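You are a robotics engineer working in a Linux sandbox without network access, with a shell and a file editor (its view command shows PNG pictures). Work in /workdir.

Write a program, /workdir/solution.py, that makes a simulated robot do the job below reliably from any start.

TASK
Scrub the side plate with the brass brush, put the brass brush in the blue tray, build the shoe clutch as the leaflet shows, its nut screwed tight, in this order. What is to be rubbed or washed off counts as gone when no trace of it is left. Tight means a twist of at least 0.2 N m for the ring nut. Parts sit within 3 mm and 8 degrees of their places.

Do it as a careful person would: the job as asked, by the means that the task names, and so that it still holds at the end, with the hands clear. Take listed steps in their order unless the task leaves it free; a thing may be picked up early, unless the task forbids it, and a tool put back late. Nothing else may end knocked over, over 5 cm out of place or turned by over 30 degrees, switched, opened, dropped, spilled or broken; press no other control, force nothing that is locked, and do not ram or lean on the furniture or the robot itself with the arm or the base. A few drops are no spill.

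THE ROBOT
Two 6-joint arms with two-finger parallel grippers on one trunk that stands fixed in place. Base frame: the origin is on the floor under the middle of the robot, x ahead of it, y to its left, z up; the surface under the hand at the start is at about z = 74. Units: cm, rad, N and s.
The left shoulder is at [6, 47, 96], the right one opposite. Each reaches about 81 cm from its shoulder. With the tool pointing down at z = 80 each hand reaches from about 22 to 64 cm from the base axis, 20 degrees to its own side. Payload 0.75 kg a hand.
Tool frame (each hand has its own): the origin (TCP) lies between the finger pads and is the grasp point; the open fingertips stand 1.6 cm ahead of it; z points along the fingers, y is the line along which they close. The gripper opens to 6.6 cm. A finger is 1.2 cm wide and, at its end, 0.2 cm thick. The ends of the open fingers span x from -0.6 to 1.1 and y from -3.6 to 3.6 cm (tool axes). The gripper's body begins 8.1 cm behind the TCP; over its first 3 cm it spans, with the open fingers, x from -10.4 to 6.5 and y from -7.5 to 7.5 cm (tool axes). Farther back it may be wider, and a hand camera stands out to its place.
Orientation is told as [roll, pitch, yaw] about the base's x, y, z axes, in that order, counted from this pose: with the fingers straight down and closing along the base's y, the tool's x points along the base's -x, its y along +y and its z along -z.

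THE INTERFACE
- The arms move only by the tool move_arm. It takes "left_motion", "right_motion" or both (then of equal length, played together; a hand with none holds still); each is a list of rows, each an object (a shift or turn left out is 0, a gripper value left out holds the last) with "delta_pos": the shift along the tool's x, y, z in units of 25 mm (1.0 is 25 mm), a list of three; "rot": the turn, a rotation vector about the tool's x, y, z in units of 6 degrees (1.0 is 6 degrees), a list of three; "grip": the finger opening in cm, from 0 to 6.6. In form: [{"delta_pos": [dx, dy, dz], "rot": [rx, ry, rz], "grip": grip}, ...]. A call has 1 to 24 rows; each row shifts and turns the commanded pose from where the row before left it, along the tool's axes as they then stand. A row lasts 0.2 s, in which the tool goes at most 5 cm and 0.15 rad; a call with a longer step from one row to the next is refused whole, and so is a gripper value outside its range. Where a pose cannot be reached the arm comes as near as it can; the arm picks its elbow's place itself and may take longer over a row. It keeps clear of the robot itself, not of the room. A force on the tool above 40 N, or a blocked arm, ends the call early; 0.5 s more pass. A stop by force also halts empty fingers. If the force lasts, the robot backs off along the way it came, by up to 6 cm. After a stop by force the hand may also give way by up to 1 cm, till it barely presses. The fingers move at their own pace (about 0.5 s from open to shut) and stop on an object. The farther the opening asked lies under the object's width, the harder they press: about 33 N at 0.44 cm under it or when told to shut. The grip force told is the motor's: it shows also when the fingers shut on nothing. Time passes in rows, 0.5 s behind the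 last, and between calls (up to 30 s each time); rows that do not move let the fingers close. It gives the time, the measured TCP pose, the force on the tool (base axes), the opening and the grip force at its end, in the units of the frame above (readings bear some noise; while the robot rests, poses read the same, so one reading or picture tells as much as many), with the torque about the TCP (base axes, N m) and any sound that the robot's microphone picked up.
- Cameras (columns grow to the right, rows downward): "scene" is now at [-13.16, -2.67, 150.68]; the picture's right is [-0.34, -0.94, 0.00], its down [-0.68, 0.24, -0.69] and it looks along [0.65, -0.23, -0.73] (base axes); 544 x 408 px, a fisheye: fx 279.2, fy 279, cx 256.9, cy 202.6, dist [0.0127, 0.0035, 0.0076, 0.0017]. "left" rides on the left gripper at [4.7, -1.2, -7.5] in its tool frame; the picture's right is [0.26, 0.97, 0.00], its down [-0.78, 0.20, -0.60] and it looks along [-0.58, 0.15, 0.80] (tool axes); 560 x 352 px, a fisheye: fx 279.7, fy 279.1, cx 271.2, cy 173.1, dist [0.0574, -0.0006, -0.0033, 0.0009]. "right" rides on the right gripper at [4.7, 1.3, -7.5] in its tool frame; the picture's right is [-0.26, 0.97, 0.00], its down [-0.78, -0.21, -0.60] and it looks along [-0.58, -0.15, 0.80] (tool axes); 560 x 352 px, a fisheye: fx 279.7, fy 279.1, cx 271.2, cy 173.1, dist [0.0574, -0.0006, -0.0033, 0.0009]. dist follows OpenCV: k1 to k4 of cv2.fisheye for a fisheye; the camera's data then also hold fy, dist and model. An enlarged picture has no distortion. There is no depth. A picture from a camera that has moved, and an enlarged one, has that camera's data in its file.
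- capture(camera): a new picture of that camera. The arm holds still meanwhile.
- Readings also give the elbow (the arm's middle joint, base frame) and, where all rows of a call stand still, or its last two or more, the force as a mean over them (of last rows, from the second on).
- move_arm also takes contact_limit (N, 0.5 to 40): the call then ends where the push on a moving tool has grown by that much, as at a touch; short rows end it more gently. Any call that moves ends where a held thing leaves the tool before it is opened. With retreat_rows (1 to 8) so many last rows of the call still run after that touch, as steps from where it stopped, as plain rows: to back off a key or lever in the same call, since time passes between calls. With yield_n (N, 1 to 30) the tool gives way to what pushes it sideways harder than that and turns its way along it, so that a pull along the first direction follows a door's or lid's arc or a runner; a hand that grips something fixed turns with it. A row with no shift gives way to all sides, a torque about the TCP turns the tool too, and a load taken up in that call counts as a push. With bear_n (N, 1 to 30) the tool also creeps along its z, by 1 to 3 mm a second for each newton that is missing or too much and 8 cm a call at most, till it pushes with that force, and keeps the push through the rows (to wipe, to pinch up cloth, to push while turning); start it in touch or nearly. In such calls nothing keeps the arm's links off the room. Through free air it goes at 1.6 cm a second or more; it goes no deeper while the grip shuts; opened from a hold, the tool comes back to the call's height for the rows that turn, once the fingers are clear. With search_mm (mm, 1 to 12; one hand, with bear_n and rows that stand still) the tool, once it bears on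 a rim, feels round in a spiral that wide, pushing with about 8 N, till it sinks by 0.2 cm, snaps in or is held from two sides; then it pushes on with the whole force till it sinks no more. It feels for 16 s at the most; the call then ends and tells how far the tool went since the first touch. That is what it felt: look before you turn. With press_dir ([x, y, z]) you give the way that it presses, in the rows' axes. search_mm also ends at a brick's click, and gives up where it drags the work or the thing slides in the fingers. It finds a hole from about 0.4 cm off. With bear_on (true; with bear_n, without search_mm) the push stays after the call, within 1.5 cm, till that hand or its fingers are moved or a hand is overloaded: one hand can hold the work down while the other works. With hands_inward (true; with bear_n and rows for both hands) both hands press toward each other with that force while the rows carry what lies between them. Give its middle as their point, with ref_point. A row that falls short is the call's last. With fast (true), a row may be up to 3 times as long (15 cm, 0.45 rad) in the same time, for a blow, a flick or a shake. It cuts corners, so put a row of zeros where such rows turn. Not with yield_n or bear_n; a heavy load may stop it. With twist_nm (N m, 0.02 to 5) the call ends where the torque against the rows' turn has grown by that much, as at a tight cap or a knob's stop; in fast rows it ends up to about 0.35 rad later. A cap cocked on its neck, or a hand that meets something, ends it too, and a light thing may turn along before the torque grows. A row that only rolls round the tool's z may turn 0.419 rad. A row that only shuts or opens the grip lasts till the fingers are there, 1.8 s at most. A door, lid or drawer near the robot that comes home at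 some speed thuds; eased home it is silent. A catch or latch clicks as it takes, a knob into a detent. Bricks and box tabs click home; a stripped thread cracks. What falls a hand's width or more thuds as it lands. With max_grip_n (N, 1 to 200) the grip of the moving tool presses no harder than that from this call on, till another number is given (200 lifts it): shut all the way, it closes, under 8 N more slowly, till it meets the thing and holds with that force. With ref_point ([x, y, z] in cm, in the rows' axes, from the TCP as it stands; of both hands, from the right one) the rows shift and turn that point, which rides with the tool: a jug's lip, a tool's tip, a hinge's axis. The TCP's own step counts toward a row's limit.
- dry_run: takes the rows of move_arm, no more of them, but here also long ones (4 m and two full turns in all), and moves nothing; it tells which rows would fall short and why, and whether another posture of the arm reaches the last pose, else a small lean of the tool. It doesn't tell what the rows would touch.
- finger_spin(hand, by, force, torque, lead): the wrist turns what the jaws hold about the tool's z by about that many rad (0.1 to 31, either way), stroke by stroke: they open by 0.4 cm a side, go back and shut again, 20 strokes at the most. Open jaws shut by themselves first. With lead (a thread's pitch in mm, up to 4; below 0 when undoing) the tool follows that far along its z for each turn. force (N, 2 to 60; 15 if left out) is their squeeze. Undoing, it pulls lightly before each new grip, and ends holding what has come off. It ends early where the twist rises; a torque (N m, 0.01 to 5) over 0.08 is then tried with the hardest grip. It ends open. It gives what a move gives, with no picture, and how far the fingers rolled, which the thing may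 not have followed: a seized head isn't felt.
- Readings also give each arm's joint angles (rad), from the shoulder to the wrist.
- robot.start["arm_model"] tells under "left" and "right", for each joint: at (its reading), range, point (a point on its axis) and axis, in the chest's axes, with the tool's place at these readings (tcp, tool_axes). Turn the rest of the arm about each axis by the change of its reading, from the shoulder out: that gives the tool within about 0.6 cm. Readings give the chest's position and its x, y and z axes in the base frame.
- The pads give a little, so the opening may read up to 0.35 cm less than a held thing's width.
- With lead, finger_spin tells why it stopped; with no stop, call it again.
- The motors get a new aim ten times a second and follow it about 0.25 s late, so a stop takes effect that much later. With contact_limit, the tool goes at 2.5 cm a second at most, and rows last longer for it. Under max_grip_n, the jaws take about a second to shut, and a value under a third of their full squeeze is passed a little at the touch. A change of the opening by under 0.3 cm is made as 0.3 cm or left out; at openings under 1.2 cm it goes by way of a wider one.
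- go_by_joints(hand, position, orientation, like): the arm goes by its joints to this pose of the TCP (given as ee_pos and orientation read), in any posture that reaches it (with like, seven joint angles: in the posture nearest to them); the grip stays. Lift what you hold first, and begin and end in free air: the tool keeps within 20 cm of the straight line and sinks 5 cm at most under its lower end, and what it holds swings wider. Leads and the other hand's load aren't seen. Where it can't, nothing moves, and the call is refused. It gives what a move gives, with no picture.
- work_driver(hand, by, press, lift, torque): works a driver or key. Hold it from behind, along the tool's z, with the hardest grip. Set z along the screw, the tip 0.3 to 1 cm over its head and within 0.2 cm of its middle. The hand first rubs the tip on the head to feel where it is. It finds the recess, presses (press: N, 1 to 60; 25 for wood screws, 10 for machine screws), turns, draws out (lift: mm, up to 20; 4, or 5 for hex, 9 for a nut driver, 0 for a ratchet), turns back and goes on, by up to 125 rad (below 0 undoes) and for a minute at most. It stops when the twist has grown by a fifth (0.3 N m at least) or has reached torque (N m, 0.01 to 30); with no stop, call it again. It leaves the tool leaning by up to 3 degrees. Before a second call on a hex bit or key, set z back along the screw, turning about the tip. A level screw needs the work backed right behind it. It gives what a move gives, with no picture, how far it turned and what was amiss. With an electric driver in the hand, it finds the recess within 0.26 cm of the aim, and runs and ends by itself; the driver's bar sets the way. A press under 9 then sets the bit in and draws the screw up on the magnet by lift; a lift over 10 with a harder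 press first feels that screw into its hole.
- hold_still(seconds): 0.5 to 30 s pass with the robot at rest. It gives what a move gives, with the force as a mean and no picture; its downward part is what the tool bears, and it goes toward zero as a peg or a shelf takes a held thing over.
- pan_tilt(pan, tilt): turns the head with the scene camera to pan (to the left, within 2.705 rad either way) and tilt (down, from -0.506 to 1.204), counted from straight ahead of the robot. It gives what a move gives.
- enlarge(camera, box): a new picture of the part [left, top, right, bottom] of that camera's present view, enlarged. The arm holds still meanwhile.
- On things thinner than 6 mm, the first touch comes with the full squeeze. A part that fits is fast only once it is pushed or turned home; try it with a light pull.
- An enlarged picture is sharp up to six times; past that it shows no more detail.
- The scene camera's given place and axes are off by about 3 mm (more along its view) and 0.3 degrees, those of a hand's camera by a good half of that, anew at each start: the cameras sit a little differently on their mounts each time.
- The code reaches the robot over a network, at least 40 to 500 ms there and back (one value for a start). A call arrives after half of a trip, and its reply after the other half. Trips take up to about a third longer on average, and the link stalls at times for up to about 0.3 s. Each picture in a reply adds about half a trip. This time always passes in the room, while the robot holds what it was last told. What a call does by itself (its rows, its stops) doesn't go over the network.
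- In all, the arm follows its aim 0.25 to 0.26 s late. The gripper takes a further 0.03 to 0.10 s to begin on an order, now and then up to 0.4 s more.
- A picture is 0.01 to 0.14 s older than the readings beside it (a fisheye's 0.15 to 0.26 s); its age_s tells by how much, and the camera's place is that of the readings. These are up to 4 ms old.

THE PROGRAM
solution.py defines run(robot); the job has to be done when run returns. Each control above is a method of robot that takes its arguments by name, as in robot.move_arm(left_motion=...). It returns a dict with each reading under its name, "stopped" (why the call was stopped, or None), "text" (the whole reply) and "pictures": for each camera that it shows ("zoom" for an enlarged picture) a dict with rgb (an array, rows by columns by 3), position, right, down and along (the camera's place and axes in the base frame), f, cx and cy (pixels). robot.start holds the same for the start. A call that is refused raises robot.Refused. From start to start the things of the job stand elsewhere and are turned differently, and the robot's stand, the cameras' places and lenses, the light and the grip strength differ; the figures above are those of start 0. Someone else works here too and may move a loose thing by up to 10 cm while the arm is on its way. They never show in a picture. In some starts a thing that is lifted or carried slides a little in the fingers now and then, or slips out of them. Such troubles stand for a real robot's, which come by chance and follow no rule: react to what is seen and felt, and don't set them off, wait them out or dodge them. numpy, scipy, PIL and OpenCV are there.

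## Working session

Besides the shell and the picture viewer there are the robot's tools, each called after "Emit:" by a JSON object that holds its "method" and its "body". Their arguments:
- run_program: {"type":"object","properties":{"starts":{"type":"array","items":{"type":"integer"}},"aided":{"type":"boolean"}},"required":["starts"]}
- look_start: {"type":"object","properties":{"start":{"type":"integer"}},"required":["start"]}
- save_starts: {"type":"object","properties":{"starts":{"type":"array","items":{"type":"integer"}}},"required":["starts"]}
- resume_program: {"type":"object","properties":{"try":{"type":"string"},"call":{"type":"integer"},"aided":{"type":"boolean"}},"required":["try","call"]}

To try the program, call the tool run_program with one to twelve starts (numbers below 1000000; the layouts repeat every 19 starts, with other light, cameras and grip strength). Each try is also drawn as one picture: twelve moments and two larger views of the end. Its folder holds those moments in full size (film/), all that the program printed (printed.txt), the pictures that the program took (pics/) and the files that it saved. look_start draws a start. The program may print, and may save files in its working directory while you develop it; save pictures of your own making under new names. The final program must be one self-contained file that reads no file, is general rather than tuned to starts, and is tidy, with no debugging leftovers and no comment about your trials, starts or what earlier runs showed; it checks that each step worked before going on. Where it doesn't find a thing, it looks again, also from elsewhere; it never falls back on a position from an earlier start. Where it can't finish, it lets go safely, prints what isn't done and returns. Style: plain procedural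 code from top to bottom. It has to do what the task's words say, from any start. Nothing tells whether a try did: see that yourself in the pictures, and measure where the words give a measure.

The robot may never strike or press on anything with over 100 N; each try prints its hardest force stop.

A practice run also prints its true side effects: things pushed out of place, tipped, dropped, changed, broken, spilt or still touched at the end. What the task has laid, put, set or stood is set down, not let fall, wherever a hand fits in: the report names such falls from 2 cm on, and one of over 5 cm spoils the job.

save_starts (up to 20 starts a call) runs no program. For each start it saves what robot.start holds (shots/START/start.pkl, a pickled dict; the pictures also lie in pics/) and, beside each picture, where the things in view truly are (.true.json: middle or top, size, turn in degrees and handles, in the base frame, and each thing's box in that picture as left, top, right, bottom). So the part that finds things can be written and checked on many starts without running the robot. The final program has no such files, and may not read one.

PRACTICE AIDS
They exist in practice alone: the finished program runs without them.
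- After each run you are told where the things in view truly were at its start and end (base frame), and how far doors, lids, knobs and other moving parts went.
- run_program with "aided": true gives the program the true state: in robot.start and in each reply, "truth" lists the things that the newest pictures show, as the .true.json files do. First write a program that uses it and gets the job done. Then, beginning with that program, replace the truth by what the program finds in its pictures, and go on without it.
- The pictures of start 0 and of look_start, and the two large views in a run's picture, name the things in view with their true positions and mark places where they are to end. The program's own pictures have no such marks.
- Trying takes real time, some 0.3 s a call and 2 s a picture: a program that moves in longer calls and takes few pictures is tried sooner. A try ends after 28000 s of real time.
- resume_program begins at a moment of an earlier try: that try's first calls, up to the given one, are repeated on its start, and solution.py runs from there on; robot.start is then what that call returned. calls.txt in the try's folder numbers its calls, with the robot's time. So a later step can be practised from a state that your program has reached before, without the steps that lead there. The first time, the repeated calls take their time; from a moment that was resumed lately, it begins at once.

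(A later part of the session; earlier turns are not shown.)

```bash
cd /workdir; cat src/b_shapes.py; grep -l "robot's body" runs/01*/log.txt
```

```text
# ---------------------------------------------------------------- the shapes of the things
# An edge is a table of points with their tangents. A solid is an upright ring sector
# (x, y, inner radius, outer radius, first angle, last angle, bottom, top) or a box (low, high).

def arc(centre, radius, first=0, last=360, step=0.2):
    count = max(10, int(radius * rad(last - first) / step))
    a = rad(first + (last - first) * (np.arange(count) + 0.5) / count)
    ring = np.c_[np.cos(a), np.sin(a), 0 * a]
    return np.c_[np.asarray(centre) + radius * ring, np.cross(UP, ring)]


def line(start, end, step=0.2):
    start, end = np.asarray(start, float), np.asarray(end, float)
    count = max(2, int(norm(end - start) / step))
    along = (np.arange(count)[:, None] + 0.5) / count
    return np.c_[start + along * (end - start), np.tile(unit(end - start), (count, 1))]


def rectangle(x0, x1, y0, y1, z, step=0.4):
    corners = [(x0, y0, z), (x1, y0, z), (x1, y1, z), (x0, y1, z)]
    return np.vstack([line(corners[i - 1], corners[i], step) for i in range(4)])


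def rod(centre, radius, bottom, top):
    return (centre[0], centre[1], 0.0, radius, -180, 180, bottom, top)


def shape(name, edges, middle, radius, rings=(), boxes=(), rods=(), period=None):
    """rods are solids whose outlines count as edges; period is the turn that looks the same."""
    rings, skin = list(rings) + list(rods), [np.zeros((0, 6))]
    for x, y, inner, outer, first, last, bottom, top in rings:
        skin += [arc((x, y, z), r, first, last, 0.8) for r in (inner, outer) if r
                 for z in np.linspace(bottom, top, 2 + (top - bottom > 1))]
    skin = [np.vstack(skin)[:, :3]] + [list(itertools.product(*zip(*box))) for box in boxes]
    return dict(name=name, edges=np.vstack(edges), middle=np.array(middle, float), radius=radius, rings=rings,
                boxes=list(boxes), rods=list(rods), period=period, skin=np.vstack(skin))


PIN_CIRCLE, PIN_TOP, DISC_TOP, SHAFT_TOP = 3.5, 5.6, 3.3, 9.8
SHOE_HEIGHT, NUT_HEIGHT, DRUM_HEIGHT = 1.5, 1.2, 4.8
O = np.zeros(3)


def holder_shape():
    edges = [rectangle(-6.94, 6.94, -6.94, 6.94, 1.34, 0.7), arc(DISC_TOP * UP, 4.89, step=0.3),
             arc(3.0 * UP, 4.89, step=0.6), arc(3.4 * UP, 1.29), arc(8.04 * UP, 0.84),
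             arc(SHAFT_TOP * UP, 0.5)]
    rods = [rod(O, 0.843, 3.4, 8.0), rod(O, 0.585, 8.2, 9.7)]
    for place in (0, 120, 240):
        for angle, radius, top, tip, bevel in ((0, 0.393, PIN_TOP, 0.267, 0.2), (72, 0.288, 4.6, 0.192, 0.15)):
            foot = polar(PIN_CIRCLE, place + angle)
            edges += [arc(foot + top * UP, tip), arc(foot + DISC_TOP * UP, radius)]
            rods.append(rod(foot, radius, DISC_TOP, top - bevel))
    return shape("holder", edges, (0, 0, 4), 8.0, [rod(O, 4.89, 3.0, DISC_TOP), rod(O, 1.8, 1.4, 3.0)],
                 [((-6.94, -6.94, -1), (6.94, 6.94, 1.34))], rods)


def shoe_shape():
    top, inner, outer = SHOE_HEIGHT, 2.443, 4.602
    edges = [arc(1.4 * UP, 4.895, 8, 88), arc(0.1 * UP, 4.895, 8, 88, 0.4), arc(O, outer, -15, 8, 0.4)]
    for z in (0, top):
        edges += [arc(z * UP, inner, -15, 90, 0.15), arc(polar(PIN_CIRCLE, 0, z), 0.424, step=0.13),
                  arc(polar(PIN_CIRCLE, 72, z), 0.345, step=0.13)]
        edges += [line(polar(inner, a, z), polar(outer, a, z), 0.15) for a in (-15.08, 90)]
    edges += [arc(top * UP, outer, -15, 90)]
    edges += [line(polar(r, a), polar(r, a, top), 0.15) for r in (inner, outer) for a in (-15.08, 90)]
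    return shape("shoe", edges, polar(3.3, 38, top / 2), 3.8,
                 [(0, 0, inner, outer, -15.08, 90, 0, top), (0, 0, 4.5, 4.895, 8, 88, 0.1, 1.4)])


def plate_shape():
    edges = [arc(0.2 * UP, 4.8, step=0.25), arc(O, 4.8, step=0.5), arc(0.2 * UP, 1.87, step=0.15), arc(O, 1.87, step=0.3)]
    edges += [arc(polar(PIN_CIRCLE, a, 0.2), 0.43, step=0.1) for a in (0, 120, 240)]
    rings = [(0, 0, inner, outer, -180, 180, 0, 0.2) for inner, outer in ((1.87, 3.8), (3.2, 4.8))]
    return shape("plate", edges, (0, 0, 0.1), 5.0, rings, period=rad(120))


def drum_shape():
    edges = [arc(2.69 * UP, 5.4, step=0.3), arc(O, 5.4, step=0.3), arc(DRUM_HEIGHT * UP, 0.864, step=0.1)]
    return shape("drum", edges, (0, 0, 2.8), 6.0, rods=[rod(O, 5.4, 0, 2.69), rod(O, 2.0, 2.69, DRUM_HEIGHT)], period=0)


def nut_shape():
    edges = [arc(z * UP, r, step=0.1) for z in (0, NUT_HEIGHT) for r in (1.405, 0.631)]
    return shape("nut", edges, (0, 0, NUT_HEIGHT / 2), 1.9, rods=[rod(O, 1.405, 0, NUT_HEIGHT)], period=0)


def brush_shape():
    """Its hulls are the corners of its orange pieces."""
    outline = [(-8.5, 0.31), (-7, 0.68), (-4, 0.8), (-0.5, 0.6), (1.5, 0.49), (4.2, 0.62), (8.5, 0.64)]
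    edges, boxes = [], [((-7.3, -0.71, 2.0), (-0.68, 0.71, 3.02)), ((4.6, -0.5, 0), (8.1, 0.5, 1.33))]
    hulls = [list(itertools.product((-7.35, -0.62), (-0.72, 0.72), (2.0, 3.04)))]
    for (x0, w0), (x1, w1) in zip(outline, outline[1:]):
        boxes.append(((x0, -min(w0, w1), 1.33), (x1, min(w0, w1), 2.03)))
        hulls.append([(x, side * w, z) for x, w in ((x0, w0), (x1, w1)) for side in (-1, 1) for z in (1.33, 2.03)])
        for side, z in itertools.product((-1, 1), (1.33,) if -8 < x0 < -1 else (1.33, 2.03)):
            edges.append(line((x0, side * w0, z), (x1, side * w1, z), 0.2))
    for x, width, bottom, top in ((-8.5, 0.31, 1.33, 2.03), (8.5, 0.64, 1.33, 2.03), (-7.35, 0.71, 2.2, 2.9), (-0.63, 0.71, 2.2, 2.9)):
        edges += [line((x, side * width, bottom), (x, side * width, top), 0.12) for side in (-1, 1)]
        edges += [line((x, -width, z), (x, width, z), 0.12) for z in ((bottom, top) if top < 2.5 else (3.04,))]
    edges += [line((-7.1, y, 3.02), (-0.9, y, 3.02), 0.3) for y in (-0.71, 0.71)]
    return dict(shape("brush", edges, (0, 0, 1.9), 9.0, boxes=boxes), hulls=np.array(hulls))


def tray_shape():
    edges = [rectangle(-10.2, 10.2, -3.35, 3.35, z) for z in (0.1, 1.75)] + [rectangle(-9.95, 9.95, -3.1, 3.1, 0.45)]
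    boxes = [((-10.2, -3.35, 0), (10.2, 3.35, 0.4))]
    boxes += [((x, -3.35, 0), (x + 0.25, 3.35, 1.75)) for x in (-10.2, 9.95)]
    boxes += [((-10.2, y, 0), (10.2, y + 0.25, 1.75)) for y in (-3.35, 3.1)]
    hulls = np.array([list(itertools.product((-10.2, 10.2), (-3.35, 3.35), (0, 1.75)))])
    return dict(shape("tray", edges, (0, 0, 0.9), 11.0, boxes=boxes, period=np.pi), hulls=hulls)


def board_shape():
    """The board with its brush rest and the plate's posts, on the table."""
    posts = [rod(PLATE_STAND + polar(PIN_CIRCLE, a), 0.7, -1, PLATE_STAND[2]) for a in (-90, 30, 150)]
    boxes = [((-16, -26, -9), (16, 26, 0)), ((-22.5, -70, -9), (60, 70, -1.2)), ((-12.2, 2.5, 0), (-8.8, 4.5, 1.33))]
    return shape("board", [rectangle(-16, 16, -26, 26, 0, 1.0)], O, 99.0, posts, boxes)


def surroundings_shape(board):
    """Where the leaflet stands behind the board, the basket to its left and the robot's trunk before it."""
    boxes = [((19.5, -70, -2), (60, 70, 27)), ((3, 27.5, -2), (60, 70, 12)), ((-60, -70, -2), (17 - board[0, 3], 70, 87 - BOARD_Z))]
    return shape("surroundings", [line(O, UP)], O, 99.0, boxes=boxes)


def finger_shape(opening):
    """The outlines of the finger ends as the hand camera sees them, in the tool's frame."""
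    edges = []
    for side in (-1, 1):
        ends = [(-0.205, 0.02, 1.66), (0.757, 0.02, 1.66), (-1.5, 0.37, -2), (0.757, 0.29, 1.66), (1.51, 1.82, -2)]
        a, b, c, d, e = (np.array(ends) + [0, opening / 2, 0]) * [1, side, 1]
        edges += [line(a, b, 0.06)[1:-1], line(a, c, 0.15)[1:], line(d, e, 0.15)[1:]]
    return shape("fingers", edges, UP, 5.0)


def hand_shape(opening):
    """A gripper as an obstacle, in its tool's frame."""
    half = opening / 2
    spans = [(-0.7, 1.1, half + 0.9, 0, 1.66), (-1.8, 1.7, half + 2.1, -3, 0), (-3, 2.5, half + 2.9, -6.3, -3),
             (-3.2, 3, 6.3, -8.1, -6.3), (-3, 3, 7.5, -11, -8.1), (-10.4, 6.5, 2.6, -13, -6.9), (-3.5, 3.5, 4, -22, -11)]
    return shape("hand", [line(O, UP)], -8 * UP, 16.0, boxes=[((x0, -y, z0), (x1, y, z1)) for x0, x1, y, z0, z1 in spans])


HOLES = {"shoe": [polar(PIN_CIRCLE, 0), polar(PIN_CIRCLE, 72)], "plate": [polar(PIN_CIRCLE, a) for a in (0, 120, 240)],
         "drum": [O], "nut": [O]}
PLATE_STAND = np.array([-9.8, 14.6, 1.4])
HOLDER, SHOE, PLATE, DRUM, NUT = holder_shape(), shoe_shape(), plate_shape(), drum_shape(), nut_shape()
BRUSH, TRAY, BOARD = brush_shape(), tray_shape(), board_shape()
PLATE_PIECES = np.array([[polar(r, a + b, 0.2) for r in (1.87, 4.8) for b in (0, 15)] for a in range(0, 360, 15)])


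def clearance(thing, points):
    """The distance of points (in the thing's own frame) from its surface; below zero inside."""
    x, y, z = points[..., 0], points[..., 1], points[..., 2]
    nearest = np.full(x.shape, np.inf)
    for cx, cy, inner, outer, first, last, bottom, top in thing["rings"]:
        r = np.hypot(x - cx, y - cy)
        gap = np.maximum(r - outer, np.maximum(bottom - z, z - top))
        if inner:
            gap = np.maximum(gap, inner - r)
        if last - first < 360:
            beyond = np.abs(wrap(np.arctan2(y - cy, x - cx) - rad(first + last) / 2)) - rad(last - first) / 2
            gap = np.maximum(gap, r * np.sin(np.minimum(beyond, np.pi / 2)))
        nearest = np.minimum(nearest, gap)
    for low, high in thing["boxes"]:
        nearest = np.minimum(nearest, np.maximum(low - points, points - high).max(-1))
    return nearest


runs/010_start13/log.txt
runs/010_start14/log.txt
runs/010_start16/log.txt
runs/010_start2/log.txt
runs/010_start3/log.txt
runs/010_start7/log.txt
runs/011_start33/log.txt
runs/014_start41/log.txt
runs/014_start52/log.txt
runs/016_start66/log.txt
runs/018_start99/log.txt
```

```bash
cd /workdir; cat src/e_survey.py
```

```text
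# ---------------------------------------------------------------- surveying the bench
# A view is a camera that stands still: a function that enlarges a place, and the pictures taken so far.

SHOES = ("shoe 1", "shoe 2", "shoe 3")
LOOSE = {"brush": BRUSH, **dict.fromkeys(SHOES, SHOE), "plate": PLATE, "drum": DRUM, "nut": NUT}
UPRIGHT, OVERTURNED = np.eye(3), rot_x(np.pi)
SHOE_MIRROR = turned_about(frame(), SHOE_HEIGHT / 2 * UP, polar(np.pi, 37.46))  # overturned, its body fills the same room
WAYS_TO_LIE = {
    "shoe": [UPRIGHT, OVERTURNED, rot_x(np.pi / 2) @ rot_z(rad(52)), rot_x(-np.pi / 2) @ rot_z(rad(52))],
    "nut": [UPRIGHT, rot_x(np.pi / 2)],
    "drum": [UPRIGHT, OVERTURNED],
    "plate": [UPRIGHT],
    "brush": [UPRIGHT, rot_x(np.pi / 2), rot_x(-np.pi / 2), OVERTURNED],
}
PLATE_SEAT, DRUM_SEAT, THREAD_TOP = DISC_TOP + SHOE_HEIGHT, 3.4, 9.2
NUT_SEAT = DRUM_SEAT + DRUM_HEIGHT
head = {}
last_seen = {}


def pose_of(name):
    return world[name][1]


def middle_of(name):
    return apply(pose_of(name), world[name][0]["middle"])


def missing(names):
    return [name for name in names if name not in world and name not in built]


def things_near(point, radius, but=()):
    return [(thing, pose) for name, (thing, pose) in world.items()
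            if name not in but and norm(apply(pose, thing["middle"]) - point) < radius + thing["radius"]]


def gap_to(things, points):
    gaps = [clearance(thing, apply(inverse(pose), points)) for thing, pose in things]
    return np.min(gaps, 0) if gaps else np.full(points.shape[:-1], np.inf)


def posed_at(thing, point, axes):
    return frame(point - axes @ thing["middle"], axes)


def on_holder(z, degrees=0.0):
    return pose_of("holder") @ frame(z * UP, rot_z(rad(degrees)))


def is_by_holder(thing, pose):
    return norm((apply(pose, thing["middle"]) - middle_of("holder"))[:2]) < 7


def seats_for(name):
    """Where a part may go now; nowhere before its turn."""
    if name in SHOES:
        taken = [yaw_of(seat) for _, seat in built.values()]
        return [on_holder(DISC_TOP, a) for a in (0, 120, 240) if all(abs(wrap(rad(a) - b)) > 1 for b in taken)]
    turn_and_height = {"plate": (3, PLATE_SEAT), "drum": (4, DRUM_SEAT), "nut": (5, THREAD_TOP)}.get(name)
    return [on_holder(turn_and_height[1])] if turn_and_height and turn_and_height[0] == len(built) else []


def assembly_shape():
    """The holder with the parts that are built onto it, as one shape."""
    edges, rings, rods = [HOLDER["edges"]], HOLDER["rings"][:2], list(HOLDER["rods"])
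    for part, seat in built.values():
        angle, z = np.degrees(yaw_of(seat)), seat[2, 3]
        edges.append(np.c_[apply(seat, part["edges"][:, :3]), part["edges"][:, 3:] @ seat[:3, :3].T])
        (rods if part["rods"] else rings).extend(tuple(np.add(ring, (0, 0, 0, 0, angle, angle, z, z))) for ring in part["rings"])
    return shape("holder", edges, HOLDER["middle"], HOLDER["radius"], rings, HOLDER["boxes"], rods)


def count_as_built(name, seat):
    world.pop(name, None)
    built[name] = (LOOSE[name], inverse(pose_of("holder")) @ seat)
    world["holder"] = (assembly_shape(), pose_of("holder"))


def count_as_loose(name):
    part, seat = built.pop(name)
    world.update({"holder": (assembly_shape(), pose_of("holder")), name: (part, pose_of("holder") @ seat)})


def brought_to_rest(thing, pose, direction, supports):
    """Slide a pose along a direction to where it touches the supports, if possible on all sides of its middle."""
    slides, skin = np.arange(-5, 5, 0.05), apply(pose, thing["skin"])
    gaps, gaps_below = (gap_to(supports, skin + slides[:, None, None] * direction - down * UP) for down in (0, 0.1))
    spread = (skin - apply(pose, thing["middle"])) @ np.array([polar(1, a) for a in range(0, 360, 30)]).T
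    borne = (gaps < 0.35) & (gaps_below < gaps - 0.05)
    topples = np.where(borne[..., None], spread, -9).max(1).min(1) < -0.5
    return shifted(pose, slides[np.argmin(np.abs(gaps.min(1)) + 0.45 * topples + 0.03 * np.abs(slides))] * direction)


def colour_masks(picture):
    red, blue = tints(picture)
    wood = (np.abs(red - 0.18) < 0.12) & (np.abs(blue + 0.28) < 0.11)
    bright = picture["rgb"][..., 0] > 100
    if wood.sum() > 1000:
        red, blue = red - np.median(red[wood]) + 0.18, blue - np.median(blue[wood]) - 0.28
        bright = picture["rgb"][..., 0] > 0.8 * np.median(picture["rgb"][wood, 0])
    grey = (red > -0.07) & (red < 0.12) & (np.abs(blue - 0.07) < 0.115)
    return dict(wood=wood, green=(red < -0.08) & (blue < 0), red=(red > 0.5) & (blue > -0.25), grey=grey,
                blue=(red < -0.35) & (blue > 0.45), orange=(red > 0.45) & (blue < -0.25) & bright,
                plate=grey | ((red > -0.07) & (red < 0.25) & (np.abs(blue + 0.02) < 0.15)))


def bench_mask(picture, back=19.5):
    """The pixels that show the board and the table around it, so far back, without the basket."""
    pixels = np.dstack(np.meshgrid(*map(np.arange, picture["rgb"].shape[1::-1])))
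    x, y, _ = np.moveaxis(apply(inverse(pose_of("board")), on_plane(picture, pixels, BOARD_Z + 1)), -1, 0)
    return (x > -25) & (x < back) & (y > -48) & (y < 44) & ((y < 27.5) | (x < 0)) & ~picture.get("mask", np.False_)


def patches(picture, mask, z, least):
    """The patches of a mask that cover at least so many cm2 at height z, largest first: (area, points, core)."""
    mask = cv2.morphologyEx(mask.astype(np.uint8), cv2.MORPH_OPEN, np.ones((3, 3)))
    (count, labels), depth, found = cv2.connectedComponents(mask), cv2.distanceTransform(mask, cv2.DIST_L2, 5), []
    for label in range(1, count):
        pixels = np.argwhere(labels == label)[:, ::-1]
        corners = on_plane(picture, pixels.mean(0) + [[0, 0], [1, 0], [0, 1]], z)
        area = len(pixels) * norm(np.cross(corners[1] - corners[0], corners[2] - corners[0]))
        if area >= least:
            points = on_plane(picture, pixels, z)
            found.append((area, points, points[depth[labels == label].argmax()]))
    return sorted(found, key=lambda patch: -patch[0])


def main_patch(picture, mask, z, least):
    """The points of the largest patch and of those near it, or None."""
    found = [points for _, points, _ in patches(picture, mask, z, least)]
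    return np.vstack([points for points in found if norm(points.mean(0) - found[0].mean(0)) < 14]) if found else None


def outline_of(points):
    """The middle of the least rectangle around points, and the direction of its long side."""
    (x, y), (length, width), degrees = cv2.minAreaRect(points[:, :2].astype(np.float32))
    return np.array([x, y, points[0, 2]]), rad(degrees + 90 * (width > length))


def is_plausible(picture, thing, pose):
    """Whether a fit lies on the bench, is no shoe that is known, and holds more in its outline than bare bench."""
    masks, middle = colour_masks(picture), apply(pose, thing["middle"])
    bare, outline = masks["wood"] | masks["green"], painted(picture, [apply(pose, thing["skin"])], 2)
    if thing is SHOE:
        known = [*world.values(), *((part, pose_of("holder") @ seat) for part, seat in built.values())]
        sights = [apply(place, SHOE["middle"]) - picture["position"] for part, place in known if part is SHOE]
        if any(norm(np.cross(sight, unit(middle - picture["position"]))) < 1.2 for sight in sights):
            return False
    return bare[outline].mean() < 0.7 and gap_to(things_near(middle, 0) if thing is SHOE else [world["surroundings"]], middle) > 0.2


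def head_view(robot):
    return (lambda point, radius: zoom(robot, "scene", head["lens"], point, radius)), []


def close_up(view, point, radius):
    """An enlarged picture of a place; an earlier one of this view serves if it shows it."""
    enlarge, pictures = view
    for picture in pictures:
        pixel, margin = project(picture, point), radius * picture["f"] / norm(point - picture["position"])
        if (pixel > margin).all() and (pixel < np.array(picture["rgb"].shape[1::-1]) - margin).all():
            return picture
    pictures.append(enlarge(point, radius))
    return pictures[-1]


def fit_standing(picture, thing, point, yaws, z, others=()):
    guesses = [frame([point[0], point[1], z], rot_z(yaw)) for yaw in yaws]
    pose, quality = fit(picture, thing, guesses, 2.5, others, (1, 1, 1, 0.01, 0.01, 0.15))
    middle = on_plane(picture, project(picture, apply(pose, thing["middle"])), z + thing["middle"][2])
    return posed_at(thing, middle, rot_z(yaw_of(pose))), quality


def lying_poses(thing, point):
    """Groups of poses in which a loose thing may lie at a point, the likeliest first."""
    tips = [turn(polar(rad(24 if thing is not PLATE else 11), azimuth)) for azimuth in range(0, 360, 60)]
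    ways = WAYS_TO_LIE[thing["name"]]
    for some_ways, some_tips in itertools.product((ways[:1], ways[1:]), ([UPRIGHT], tips)):
        yield [posed_at(thing, point, tip @ rot_z(rad(yaw)) @ way) for way in some_ways for tip in some_tips
               for yaw in range(0, 120 if thing is PLATE else 360, 360 if thing["period"] == 0 and abs(way[2, 2]) > 0.5 else 15)]


def brush_poses(picture, points):
    """Poses that put the ends of the brush on the ends of its patch."""
    centre, yaw = outline_of(points)
    reach = (points - centre) @ polar(1, np.degrees(yaw))
    ends = project(picture, [points[reach < reach.min() + 0.6].mean(0), points[reach > reach.max() - 0.6].mean(0)])
    lines = []
    for rise, (tail, tip) in itertools.product(np.arange(-3.2, 3.3, 0.8), (ends, ends[::-1])):
        tail, tip = on_plane(picture, tail, centre[2] - rise), on_plane(picture, tip, centre[2] + rise)
        axes = rot_z(np.arctan2(*(tip - tail)[1::-1])) @ rot_y(-np.arcsin(unit(tip - tail)[2]))
        lines.append((abs(norm(tip - tail) - 16.6) + 0.1 * abs(rise), frame((tail + tip) / 2, axes)))
    return [[pose @ frame(axes=rot_x(rad(roll))) @ frame(-1.7 * UP) for roll in np.arange(0, 360, 22.5)
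             for _, pose in sorted(lines, key=lambda found: found[0])[:10]]]


def flat_on_board(picture, pose):
    """The pose in which the brush looks as in this one, but lies on the board: on its tail and bristles, a side or its back."""
    way, heights = max(zip(WAYS_TO_LIE["brush"], ((0.35, 2.0), (0.8, 0.7), (0.8, 0.7), (1.35, 1.35))), key=lambda lie: lie[0][2] @ pose[2, :3])
    tail, tip = (on_plane(picture, project(picture, apply(pose, [x, 0, 1.68])), BOARD_Z + z) for x, z in zip((-8.5, 8.5), heights))
    axes = rot_z(np.arctan2(*(tip - tail)[1::-1])) @ rot_y(-np.arcsin(unit(tip - tail)[2])) @ way
    return frame((tail + tip) / 2, axes) @ frame(-1.68 * UP)


def fit_lying(picture, thing, groups, reach, keep):
    """Fit a loose thing from groups of guesses till one fits well, and let it rest on what is under it."""
    best, near = (None, 0.0), []
    for guesses in groups:
        if guesses and best[1] < 0.72:
            near = things_near(apply(guesses[0], thing["middle"]), thing["radius"] + 3, but=["surroundings", "board"])
            best = max(best, fit(picture, thing, guesses, reach, near, (1.0, 0.3), keep), key=lambda found: found[1])
    if best[0] is None:
        return best
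    sight = unit(apply(best[0], thing["middle"]) - picture["position"])
    supports = [(dict(support, rings=[ring for ring in support["rings"] if ring[3] > 1]), pose) for support, pose in near]
    pose = brought_to_rest(thing, best[0], sight, supports + [world["board"]])
    resting = refine(picture, thing, pose, near, (4, 3, 2, 2), (0.15, 0.3))
    if thing is BRUSH and norm((pose - best[0])[:3, 3]) > 1.2:
        flat = refine(picture, thing, flat_on_board(picture, best[0]), near, (6, 4, 3, 2, 2), (0.3, 0.3, 0.1, 0.01, 0.01, 0.03))
        return flat if flat[1] > resting[1] - 0.1 else resting
    return resting


def find_fixtures(view, overview):
    """Find the board, the holder and the tray."""
    masks = colour_masks(overview)
    if "board" not in world:
        grid = np.dstack(np.meshgrid(np.arange(10, 90, 0.5), np.arange(-50, 60, 0.5), [BOARD_Z], indexing="ij"))
        wood = sample(masks["wood"] - np.float32(2) * masks["green"], project(overview, grid))
        cover = cv2.boxFilter(wood, -1, (104, 64), borderType=cv2.BORDER_CONSTANT)
        pose, quality = fit_standing(overview, BOARD, grid[cover > cover.max() - 0.003].mean(0), [0], BOARD_Z)
        if quality < 0.4:
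            raise Failed("the board is not clear to see")
        world.update(board=(BOARD, pose), surroundings=(surroundings_shape(pose), pose))
    for name, thing, colour in (("holder", assembly_shape(), "red"), ("tray", TRAY, "blue")):
        points = main_patch(overview, masks[colour] & bench_mask(overview), BOARD_Z + 1.3, 12)
        if points is None:
            raise Failed(f"the {name} is not in sight")
        point, yaw = outline_of(points)
        yaws = [yaw] if thing is TRAY else yaw + np.pi / 2 * np.arange(4)
        if name in world:
            yaws = [min(yaws, key=lambda a: abs(wrap(a - yaw_of(pose_of(name)))))]
        picture = close_up(view, point + 2 * UP, 11)
        pose, quality = fit_standing(picture, thing, point, yaws, BOARD_Z)
        if name in world:
            again = fit_standing(picture, thing, pose_of(name)[:3, 3], [yaw_of(pose_of(name))], BOARD_Z)
            pose, quality = max(again, (pose, quality), key=lambda found: found[1])
        if name == "holder" and name in world and quality < 0.45:
            cover = [(DRUM, frame([point[0], point[1], BOARD_Z + z])) for z in (3, 5.5, 8)]
            pose, quality = max(fit_standing(picture, thing, point, yaws, BOARD_Z, cover), (pose, quality), key=lambda found: found[1])
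        if quality < 0.3:
            raise Failed(f"the {name} is not clear to see")
        world[name] = (thing, pose)


def spun(thing, pose):
    """A pose, with the turns that a fit would not find by itself: the plate's yaw and the brush's roll."""
    if thing is BRUSH:
        level = rot_z(yaw_of(pose)) @ rot_y(-np.arcsin(pose[2, 0]))
        return [posed_at(thing, apply(pose, thing["middle"]), level @ way) for way in WAYS_TO_LIE["brush"]]
    return [pose @ frame(axes=rot_z(rad(yaw))) for yaw in (range(-60, 60, 15) if thing is PLATE else [0])]


def fit_above(picture, thing, seat, rises):
    """Fit a part that is straight above a seat by one of the rises. Gives that rise and its turn, or None."""
    guesses = [raised_by(pose, rise) for rise in rises[::6] for pose in spun(thing, seat)]
    pose, quality = fit(picture, thing, guesses, 0.3, [world["holder"]], (0.3, 0.05), 5)
    track = project(picture, apply(seat, thing["middle"]) + rises[:, None] * UP)
    off = norm(track - project(picture, apply(pose, thing["middle"])), axis=1) * norm(seat[:3, 3] - picture["position"]) / picture["f"]
    return (rises[off.argmin()], pose[:3, :3]) if quality > 0.5 and off.min() < (0.6 if thing is DRUM else 0.25) else None


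def find_on_holder(view, name):
    """Look for a part in its seat, where it counts as built, or stuck on its way there."""
    thing, picture = LOOSE[name], close_up(view, middle_of("holder") + 2 * UP, 10)
    lowest, highest, play = (-1.2, 1.3, 0.45) if thing is NUT else (0, 6.8 if thing is DRUM else 5.2, 0.25)
    for seat in seats_for(name):
        found = fit_above(picture, thing, seat, np.arange(lowest, highest, 0.05))
        if found:
            rise, axes = found
            change = turn_vector(seat[:3, :3].T @ axes) * [1, 1, thing["period"] != 0]
            if abs(rise) < play and norm(change) < rad(8):
                return count_as_built(name, seat)
            world[name] = (thing, posed_at(thing, apply(seat, thing["middle"]) + rise * UP, axes))
            return


def find_again(view, name):
    """Look for a thing where it was last known to be. If it has stayed so on the holder, it keeps its height."""
    thing, pose = LOOSE[name], last_seen[name]
    middle = apply(pose, thing["middle"])
    if is_by_holder(thing, pose):
        find_on_holder(view, name)
    if missing([name]):
        picture = close_up(view, middle, thing["radius"] + 2)
        found, quality = fit_lying(picture, thing, [spun(thing, pose)], 1.0, 4)
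        sight, change = unit(middle - picture["position"]), middle - apply(found, thing["middle"]) if quality else O
        has_stayed = is_by_holder(thing, pose) and norm(np.cross(sight, change)) < 0.5
        if quality > 0.62:
            world[name] = (thing, shifted(found, has_stayed * (change @ sight) * sight))


def find_at(view, names, seeds):
    """Look for things of one shape at these points."""
    thing, fits = LOOSE[names[0]], []
    for seed in seeds:
        if sum(quality > 0.72 for _, quality in fits) < len(names):
            picture = close_up(view, seed, thing["radius"] + 2)
            pose, quality = fit_lying(picture, thing, lying_poses(thing, seed), 2.0, 5)
            if quality > 0.55 and is_plausible(picture, thing, pose):
                same = [k for k, (found, _) in enumerate(fits) if norm(apply(pose - found, thing["middle"])) < 1.5]
                fits.append(max([(pose, quality)] + [fits.pop(k) for k in same[::-1]], key=lambda found: found[1]))
    for name, (pose, _) in zip(names, sorted(fits, key=lambda found: -found[1])):
        world[name] = (thing, pose)


def find_by_patches(view, overview, mask, names, area):
    """Look for things of one shape, each covering about that area, in the patches of a mask."""
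    known = [apply(pose, thing["skin"]) for thing, pose in things_near(O, np.inf, but=["board", "surroundings", "tray", "holder"])]
    on_base = world["holder"][0]["skin"][:, 2] > 1.35
    mask = mask & ~painted(overview, known + [apply(pose_of("holder"), world["holder"][0]["skin"][on_base])], 2)
    found, seeds = patches(overview, mask, BOARD_Z + LOOSE[names[0]]["middle"][2] - 0.2, 0.3 * area), []
    for size, points, core in sorted(found, key=lambda patch: abs(np.log(patch[0] / area)))[:6]:
        count, criteria = int(np.clip(round(size / area), 1, 5)), (cv2.TERM_CRITERIA_MAX_ITER, 10, 0)
        centres = cv2.kmeans(points.astype(np.float32), count, None, criteria, 2, cv2.KMEANS_PP_CENTERS)[2].astype(float)
        seeds += list(centres) + [core] * bool(norm(centres - core, axis=1).min() > 1.5)
    find_at(view, names, seeds)


def find_loose(view, overview):
    """Look for all the things that are missing."""
    for name in missing(last_seen):
        find_again(view, name)
    if missing(["plate"]):
        stand = apply(pose_of("board"), PLATE_STAND)
        pose, quality = fit_standing(close_up(view, stand, 7), PLATE, stand, rad(np.arange(0, 120, 15)), stand[2])
        if quality > 0.45 and norm(pose[:3, 3] - stand) < 0.8:
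            world["plate"] = (PLATE, pose)
    masks = colour_masks(overview)
    points = main_patch(overview, masks["orange"] & bench_mask(overview), BOARD_Z + 1.6, 2)
    if missing(["brush"]) and points is not None:
        pose, quality = fit_lying(close_up(view, outline_of(points)[0], 11), BRUSH, brush_poses(overview, points), 0.6, 24)
        if quality > 0.4:
            world["brush"] = (BRUSH, pose)
    kinds = ((["drum"], "grey", 105), (["plate"], "plate", 60), (SHOES, "grey", 16), (["nut"], "grey", 7))
    for back, (names, colour, area) in itertools.product((16, 20), kinds):
        if missing(names):
            find_by_patches(view, overview, masks[colour] & bench_mask(overview, back), missing(names), area)


def survey(robot):
    """See from the head where everything is that is not held or built in. The arms must be parked."""
    for name in LOOSE:
        if name in world and not hand_with(name):
            last_seen[name] = world.pop(name)[1]
    view = head_view(robot)
    overview = view[0](np.array([44.0, 0.0, BOARD_Z]), 42)
    find_fixtures(view, overview)
    find_loose(view, overview)
```

```bash
cd /workdir; cat runs/018_start103/printed.txt | uniq -c; grep "FAILED STEP\|> plan_" runs/018_start103/log.txt | cut -c1-150 | head -60
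```

```text
      1 Trouble: the brush has slipped out of the left hand
     13 Trouble: the brush is not where it was seen
      1 Trouble: no hand can take the brush where it is to go
      1 Trouble: the shoe 3 is not where it was seen
      1 Trouble: the drum has slipped out of the right hand
      1 The job is done.
[13 8]    -> plan_move left merit 1.29 p19>p5 to [36.39 17.63 77.3 ] yaw 0 goal True cpu0.0
[143 293]    -> plan_move left merit 0.84 p19f>p21f to [54.22 25.21 75.65] yaw 180 goal True cpu0.6
[152 315] FAILED STEP stow_brush Failed('the brush has slipped out of the left hand')
[163 325]    -> plan_move left merit 0.65 p28>p28 to [43.22  1.3  74.76] yaw 90 goal True cpu0.9
[163 325]    -> plan_move left merit 0.61 p19f>p21f to [54.31 25.21 75.65] yaw 180 goal True cpu1.5
[190 366]    -> plan_move left merit 0.96 p25f>p21f to [54.23 25.21 75.65] yaw 180 goal True cpu0.1
[218 408]    -> plan_move left merit 0.86 p48>p44 to [54.22 25.21 75.65] yaw 180 goal True cpu0.6
[220 420] FAILED STEP stow_brush Failed('the brush is not where it was seen')
[230 427]    -> plan_move left merit 0.65 p48>p42 to [53.06 13.56 74.76] yaw -165 goal True cpu0.7
[230 427]    -> plan_move left merit 0.65 p48>p44 to [54.22 25.21 75.65] yaw 180 goal True cpu1.3
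[232 438] FAILED STEP stow_brush Failed('the brush is not where it was seen')
[242 446]    -> plan_move left merit 0.16 p34f>p28f to [53.06 16.06 74.76] yaw -165 goal False cpu0.6
[242 446]    -> plan_move left merit 0.54 p25f>p21f to [54.22 25.21 75.65] yaw 180 goal True cpu1.2
[270 488]    -> plan_move left merit 0.24 p28>p28 to [53.06 16.06 74.76] yaw -165 goal False cpu0.6
[270 488]    -> plan_move left merit 0.55 p19f>p21f to [54.24 25.2  75.65] yaw 180 goal True cpu1.2
[299 530]    -> plan_move left merit 0.92 p48>p44 to [54.17 25.2  75.65] yaw 180 goal True cpu0.5
[301 541] FAILED STEP stow_brush Failed('the brush is not where it was seen')
[311 549]    -> plan_move left merit 0.84 p25f>p21f to [54.17 25.19 75.65] yaw 180 goal True cpu0.6
[339 590]    -> plan_move left merit 0.94 p48>p44 to [54.17 25.2  75.65] yaw 180 goal True cpu0.6
[341 602] FAILED STEP stow_brush Failed('the brush is not where it was seen')
[351 610]    -> plan_move left merit 0.64 p25f>p18f to [40.76 -1.2  74.76] yaw 75 goal True cpu0.8
[351 610]    -> plan_move left merit 0.64 p25f>p21f to [54.17 25.2  75.65] yaw 180 goal True cpu1.5
[378 653]    -> plan_move left merit 0.91 p48>p44 to [53.88 25.25 75.65] yaw 180 goal True cpu0.6
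[380 665] FAILED STEP stow_brush Failed('the brush is not where it was seen')
[390 673]    -> plan_move left merit 0.54 p48>p42 to [53.06 13.56 74.76] yaw -165 goal True cpu0.8
[390 673]    -> plan_move left merit 0.54 p48>p44 to [54.1  25.25 75.65] yaw 180 goal True cpu1.4
[392 684] FAILED STEP stow_brush Failed('the brush is not where it was seen')
[402 692]    -> plan_move left merit 0.13 p34f>p28f to [53.06 16.06 74.76] yaw -165 goal False cpu0.8
[402 692]    -> plan_move left merit 0.42 p34f>p30f to [54.11 25.26 75.65] yaw 180 goal True cpu1.4
[429 736]    -> plan_move left merit 0.85 p25f>p21f to [54.1  25.24 75.65] yaw 180 goal True cpu0.7
[458 781]    -> plan_move left merit 0.89 p48>p44 to [54.12 25.25 75.65] yaw 180 goal True cpu0.6
[460 793] FAILED STEP stow_brush Failed('the brush is not where it was seen')
[470 801]    -> plan_move left merit 0.56 p48>p41 to [40.76 -1.2  74.76] yaw 75 goal True cpu0.9
[470 801]    -> plan_move left merit 0.56 p48>p44 to [54.11 25.23 75.65] yaw 180 goal True cpu1.6
[472 812] FAILED STEP stow_brush Failed('the brush is not where it was seen')
[482 820]    -> plan_move left merit 0.10 p34f>p28f to [53.06 16.06 74.76] yaw -165 goal False cpu0.8
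[482 820]    -> plan_move left merit 0.39 p34f>p30f to [54.11 25.23 75.65] yaw 180 goal True cpu1.6
[509 863]    -> plan_move left merit 0.84 p25f>p21f to [54.14 25.24 75.65] yaw 180 goal True cpu0.6
[537 906]    -> plan_move left merit 0.90 p48>p44 to [54.14 25.24 75.65] yaw 180 goal True cpu0.7
[539 919] FAILED STEP stow_brush Failed('the brush is not where it was seen')
[549 927]    -> plan_move left merit 0.24 p48>p42 to [53.06 16.06 74.76] yaw -165 goal False cpu0.8
[549 927]    -> plan_move left merit 0.64 p48>p44 to [54.14 25.24 75.65] yaw 180 goal True cpu1.5
[551 938] FAILED STEP stow_brush Failed('the brush is not where it was seen')
[561 946]    -> plan_move left merit 0.15 p34f>p28f to [53.06 16.06 74.76] yaw -165 goal False cpu0.8
[561 946]    -> plan_move left merit 0.51 p25f>p21f to [54.23 25.23 75.65] yaw 180 goal True cpu1.5
[589 989]    -> plan_move left merit 0.76 p48>p44 to [54.15 25.23 75.65] yaw 180 goal True cpu0.6
[591 1001] FAILED STEP stow_brush Failed('the brush is not where it was seen')
[601 1009]    -> plan_move left merit 0.63 p48>p42 to [53.06 13.56 74.76] yaw -165 goal True cpu0.7
[601 1009]    -> plan_move left merit 0.63 p48>p44 to [54.15 25.23 75.65] yaw 180 goal True cpu1.3
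[603 1019] FAILED STEP stow_brush Failed('the brush is not where it was seen')
[613 1027]    -> plan_move left merit 0.52 p34f>p28f to [43.22  1.3  74.76] yaw 90 goal True cpu0.7
[613 1027]    -> plan_move left merit 0.45 p48>p44 to [54.15 25.23 75.65] yaw 180 goal True cpu1.3
[615 1037] FAILED STEP stow_brush Failed('the brush is not where it was seen')
[625 1045]    -> plan_move left merit 0.09 p34f>p28f to [40.81 -1.22 74.76] yaw 60 goal False cpu0.6
[625 1045]    -> plan_move left merit 0.42 p25f>p21f to [54.15 25.23 75.65] yaw 180 goal True cpu1.3
[654 1090]    -> plan_move left merit 0.79 p25f>p21f to [54.11 25.25 75.65] yaw 180 goal True cpu0.5
[681 1132]    -> plan_move left merit -1.18 p34f>p30f to [54.12 25.24 75.65] yaw 180 goal True cpu0.3
[681 1132]    -> plan_hand_over merit -9.00  cpu0.8
[681 1132] FAILED STEP stow_brush Failed('no hand can take the brush where it is to go')
[688 1132]    -> plan_move left merit -0.93 p34f>p28f to [53.06 16.06 74.76] yaw -165 goal False cpu0.7
```

```bash
cd /workdir; grep "> survey" runs/018_start103/log.txt | head -20 | grep -o "^\[[0-9 ]*\]\|'brush': ([^)]*)" | paste - - ; cat t_tr.py; cat dev.py
```

```text
[12 8]	'brush': ([35.4, -4.4, 76.5], 16)
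[143 293]	'brush': ([56.6, 25.6, 76.6], 5)
[163 325]	'brush': ([56.7, 25.6, 76.6], 5)
[190 366]	'brush': ([57.3, 25.0, 77.7], 2)
[218 408]	'brush': ([58.1, 25.1, 77.7], 2)
[230 427]	'brush': ([58.2, 25.1, 77.6], 2)
[242 446]	'brush': ([58.2, 25.1, 77.6], 2)
[270 488]	'brush': ([57.5, 25.2, 76.6], 5)
[299 530]	'brush': ([57.2, 25.2, 77.7], 2)
[311 549]	'brush': ([57.2, 25.2, 77.6], 2)
[339 590]	'brush': ([58.0, 25.1, 77.7], 2)
[351 610]	'brush': ([58.1, 25.1, 77.6], 2)
[378 653]	'brush': ([58.8, 25.2, 77.7], 2)
[390 673]	'brush': ([58.9, 25.3, 77.6], 2)
[402 692]	'brush': ([58.8, 25.3, 77.6], 2)
[429 736]	'brush': ([57.8, 25.1, 77.7], 2)
[458 781]	'brush': ([58.7, 25.2, 77.7], 1)
[470 801]	'brush': ([58.8, 25.3, 77.6], 2)
[482 820]	'brush': ([58.7, 25.4, 77.6], 2)
[509 863]	'brush': ([57.7, 25.2, 77.7], 2)
"""t_tr.py run first last thing-prefix name: truth (relative to holder) against belief"""
from dev import *
run=sys.argv[1]; L=looks(run); a,b=int(sys.argv[2]),int(sys.argv[3]); pre,name=sys.argv[4],sys.argv[5]
for n in sorted(L):
    if a<=n<=b:
        r=L[n]; T=[t for t in r['truth'] if 'centre' in t]
        ps=[t for t in T if t['name'].startswith(pre)]; h=next((t for t in T if t['name'].startswith('drive')),None)
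        w=r['state']['world']; s=''
        if name in w:
            P=w[name][1]; m=apply(P,SH[w[name][0]]['middle']); s=f"belief {m.round(1)} yaw {np.degrees(yaw_of(P)):.1f} lean {np.degrees(lean_of(P)):.1f}"
            ps=sorted(ps,key=lambda t:norm(np.array(t['centre'])-m))[:1]
        print(n,r['camera'][0],*[(p['centre'],p.get('yaw'),p.get('tilt')) for p in ps],'H',h and (h['centre'][:2],h.get('yaw')),s,'|',' '.join(f"{nm}{q:.2f}" for nm,p,q in r['fits']))
import glob,pickle,sys,time
for f in sorted(glob.glob('/workdir/src/[a-y]_*.py')): exec(compile(open(f).read(),f,'exec'))
def overlay(pic,items,k=1.5,others=()):
    im=cv2.resize(np.ascontiguousarray(pic['rgb']),None,fx=k,fy=k,interpolation=cv2.INTER_CUBIC)
    for j,(thing,pose) in enumerate(items):
        E=visible_edges(pic,thing,pose,[x for i,x in enumerate(items) if i!=j]+list(others))
        for u in project(pic,apply(pose,E[:,:3])): cv2.circle(im,(int((u[0]+.5)*k*8-4),int((u[1]+.5)*k*8-4)),8,[(0,255,0),(255,255,0),(0,255,255),(255,0,255)][j%4],-1,cv2.LINE_AA,3)
    return im
def sheet(ims,out='/workdir/v/a.png',cols=3,size=560):
    ims=[cv2.resize(im,(size,int(size*im.shape[0]/im.shape[1])),interpolation=cv2.INTER_AREA) for im in ims]
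    h=max(i.shape[0] for i in ims); W=np.zeros((h*((len(ims)+cols-1)//cols),size*cols,3),np.uint8)
    for j,im in enumerate(ims): W[j//cols*h:j//cols*h+im.shape[0],j%cols*size:j%cols*size+size]=im
    cv2.imwrite(out,W[...,::-1])
def label(im,text):
    im=np.ascontiguousarray(im).copy(); cv2.putText(im,text,(5,24),0,im.shape[1]/900,(255,255,0),2); return im
def rpose(r,h): return frame(r[h+'_ee_pos'],Rotation.from_euler('xyz',r[h+'_orientation']).as_matrix()@TOOL_DOWN)
np.set_printoptions(precision=2,suppress=True,linewidth=160)
def looks(run):
    L={}; f=open(f'/workdir/runs/{run}/looks.pkl','rb')
    while True:
        try: r=pickle.load(f)
        except EOFError: break
        if 'pic' in r:
            r['pic']['rgb']=cv2.imdecode(r['pic']['jpg'],1); r['fits']=[]; r['pic'].update({'mask':r['pic']['mask']>0} if 'mask' in r['pic'] else {}); L[r['n']]=r
        elif r['fit'] in L: L[r['fit']]['fits'].append((r['name'],camera_pose(L[r['fit']]['pic'])@r['pose'],r['q']))
    return L
SH=dict(holder=HOLDER,shoe=SHOE,plate=PLATE,drum=DRUM,nut=NUT,brush=BRUSH,tray=TRAY,board=BOARD,surroundings=surroundings_shape(frame((47.8,0,BOARD_Z))))
def show(run,ns,cols=3,size=560,fits=True):
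    L=looks(run); ims=[]
    for n in ns:
        r=L[n]; best={}
        for nm,p,q in r['fits']:
            if q>=best.get(nm,(0,0))[1]: best[nm]=(p,q)
        ims.append(label(overlay(r['pic'],[(SH[nm],p) for nm,(p,q) in best.items()] if fits else []),f"{n} "+" ".join(f"{nm} {q:.2f}" for nm,(p,q) in best.items())))
    sheet(ims,cols=cols,size=size)
```

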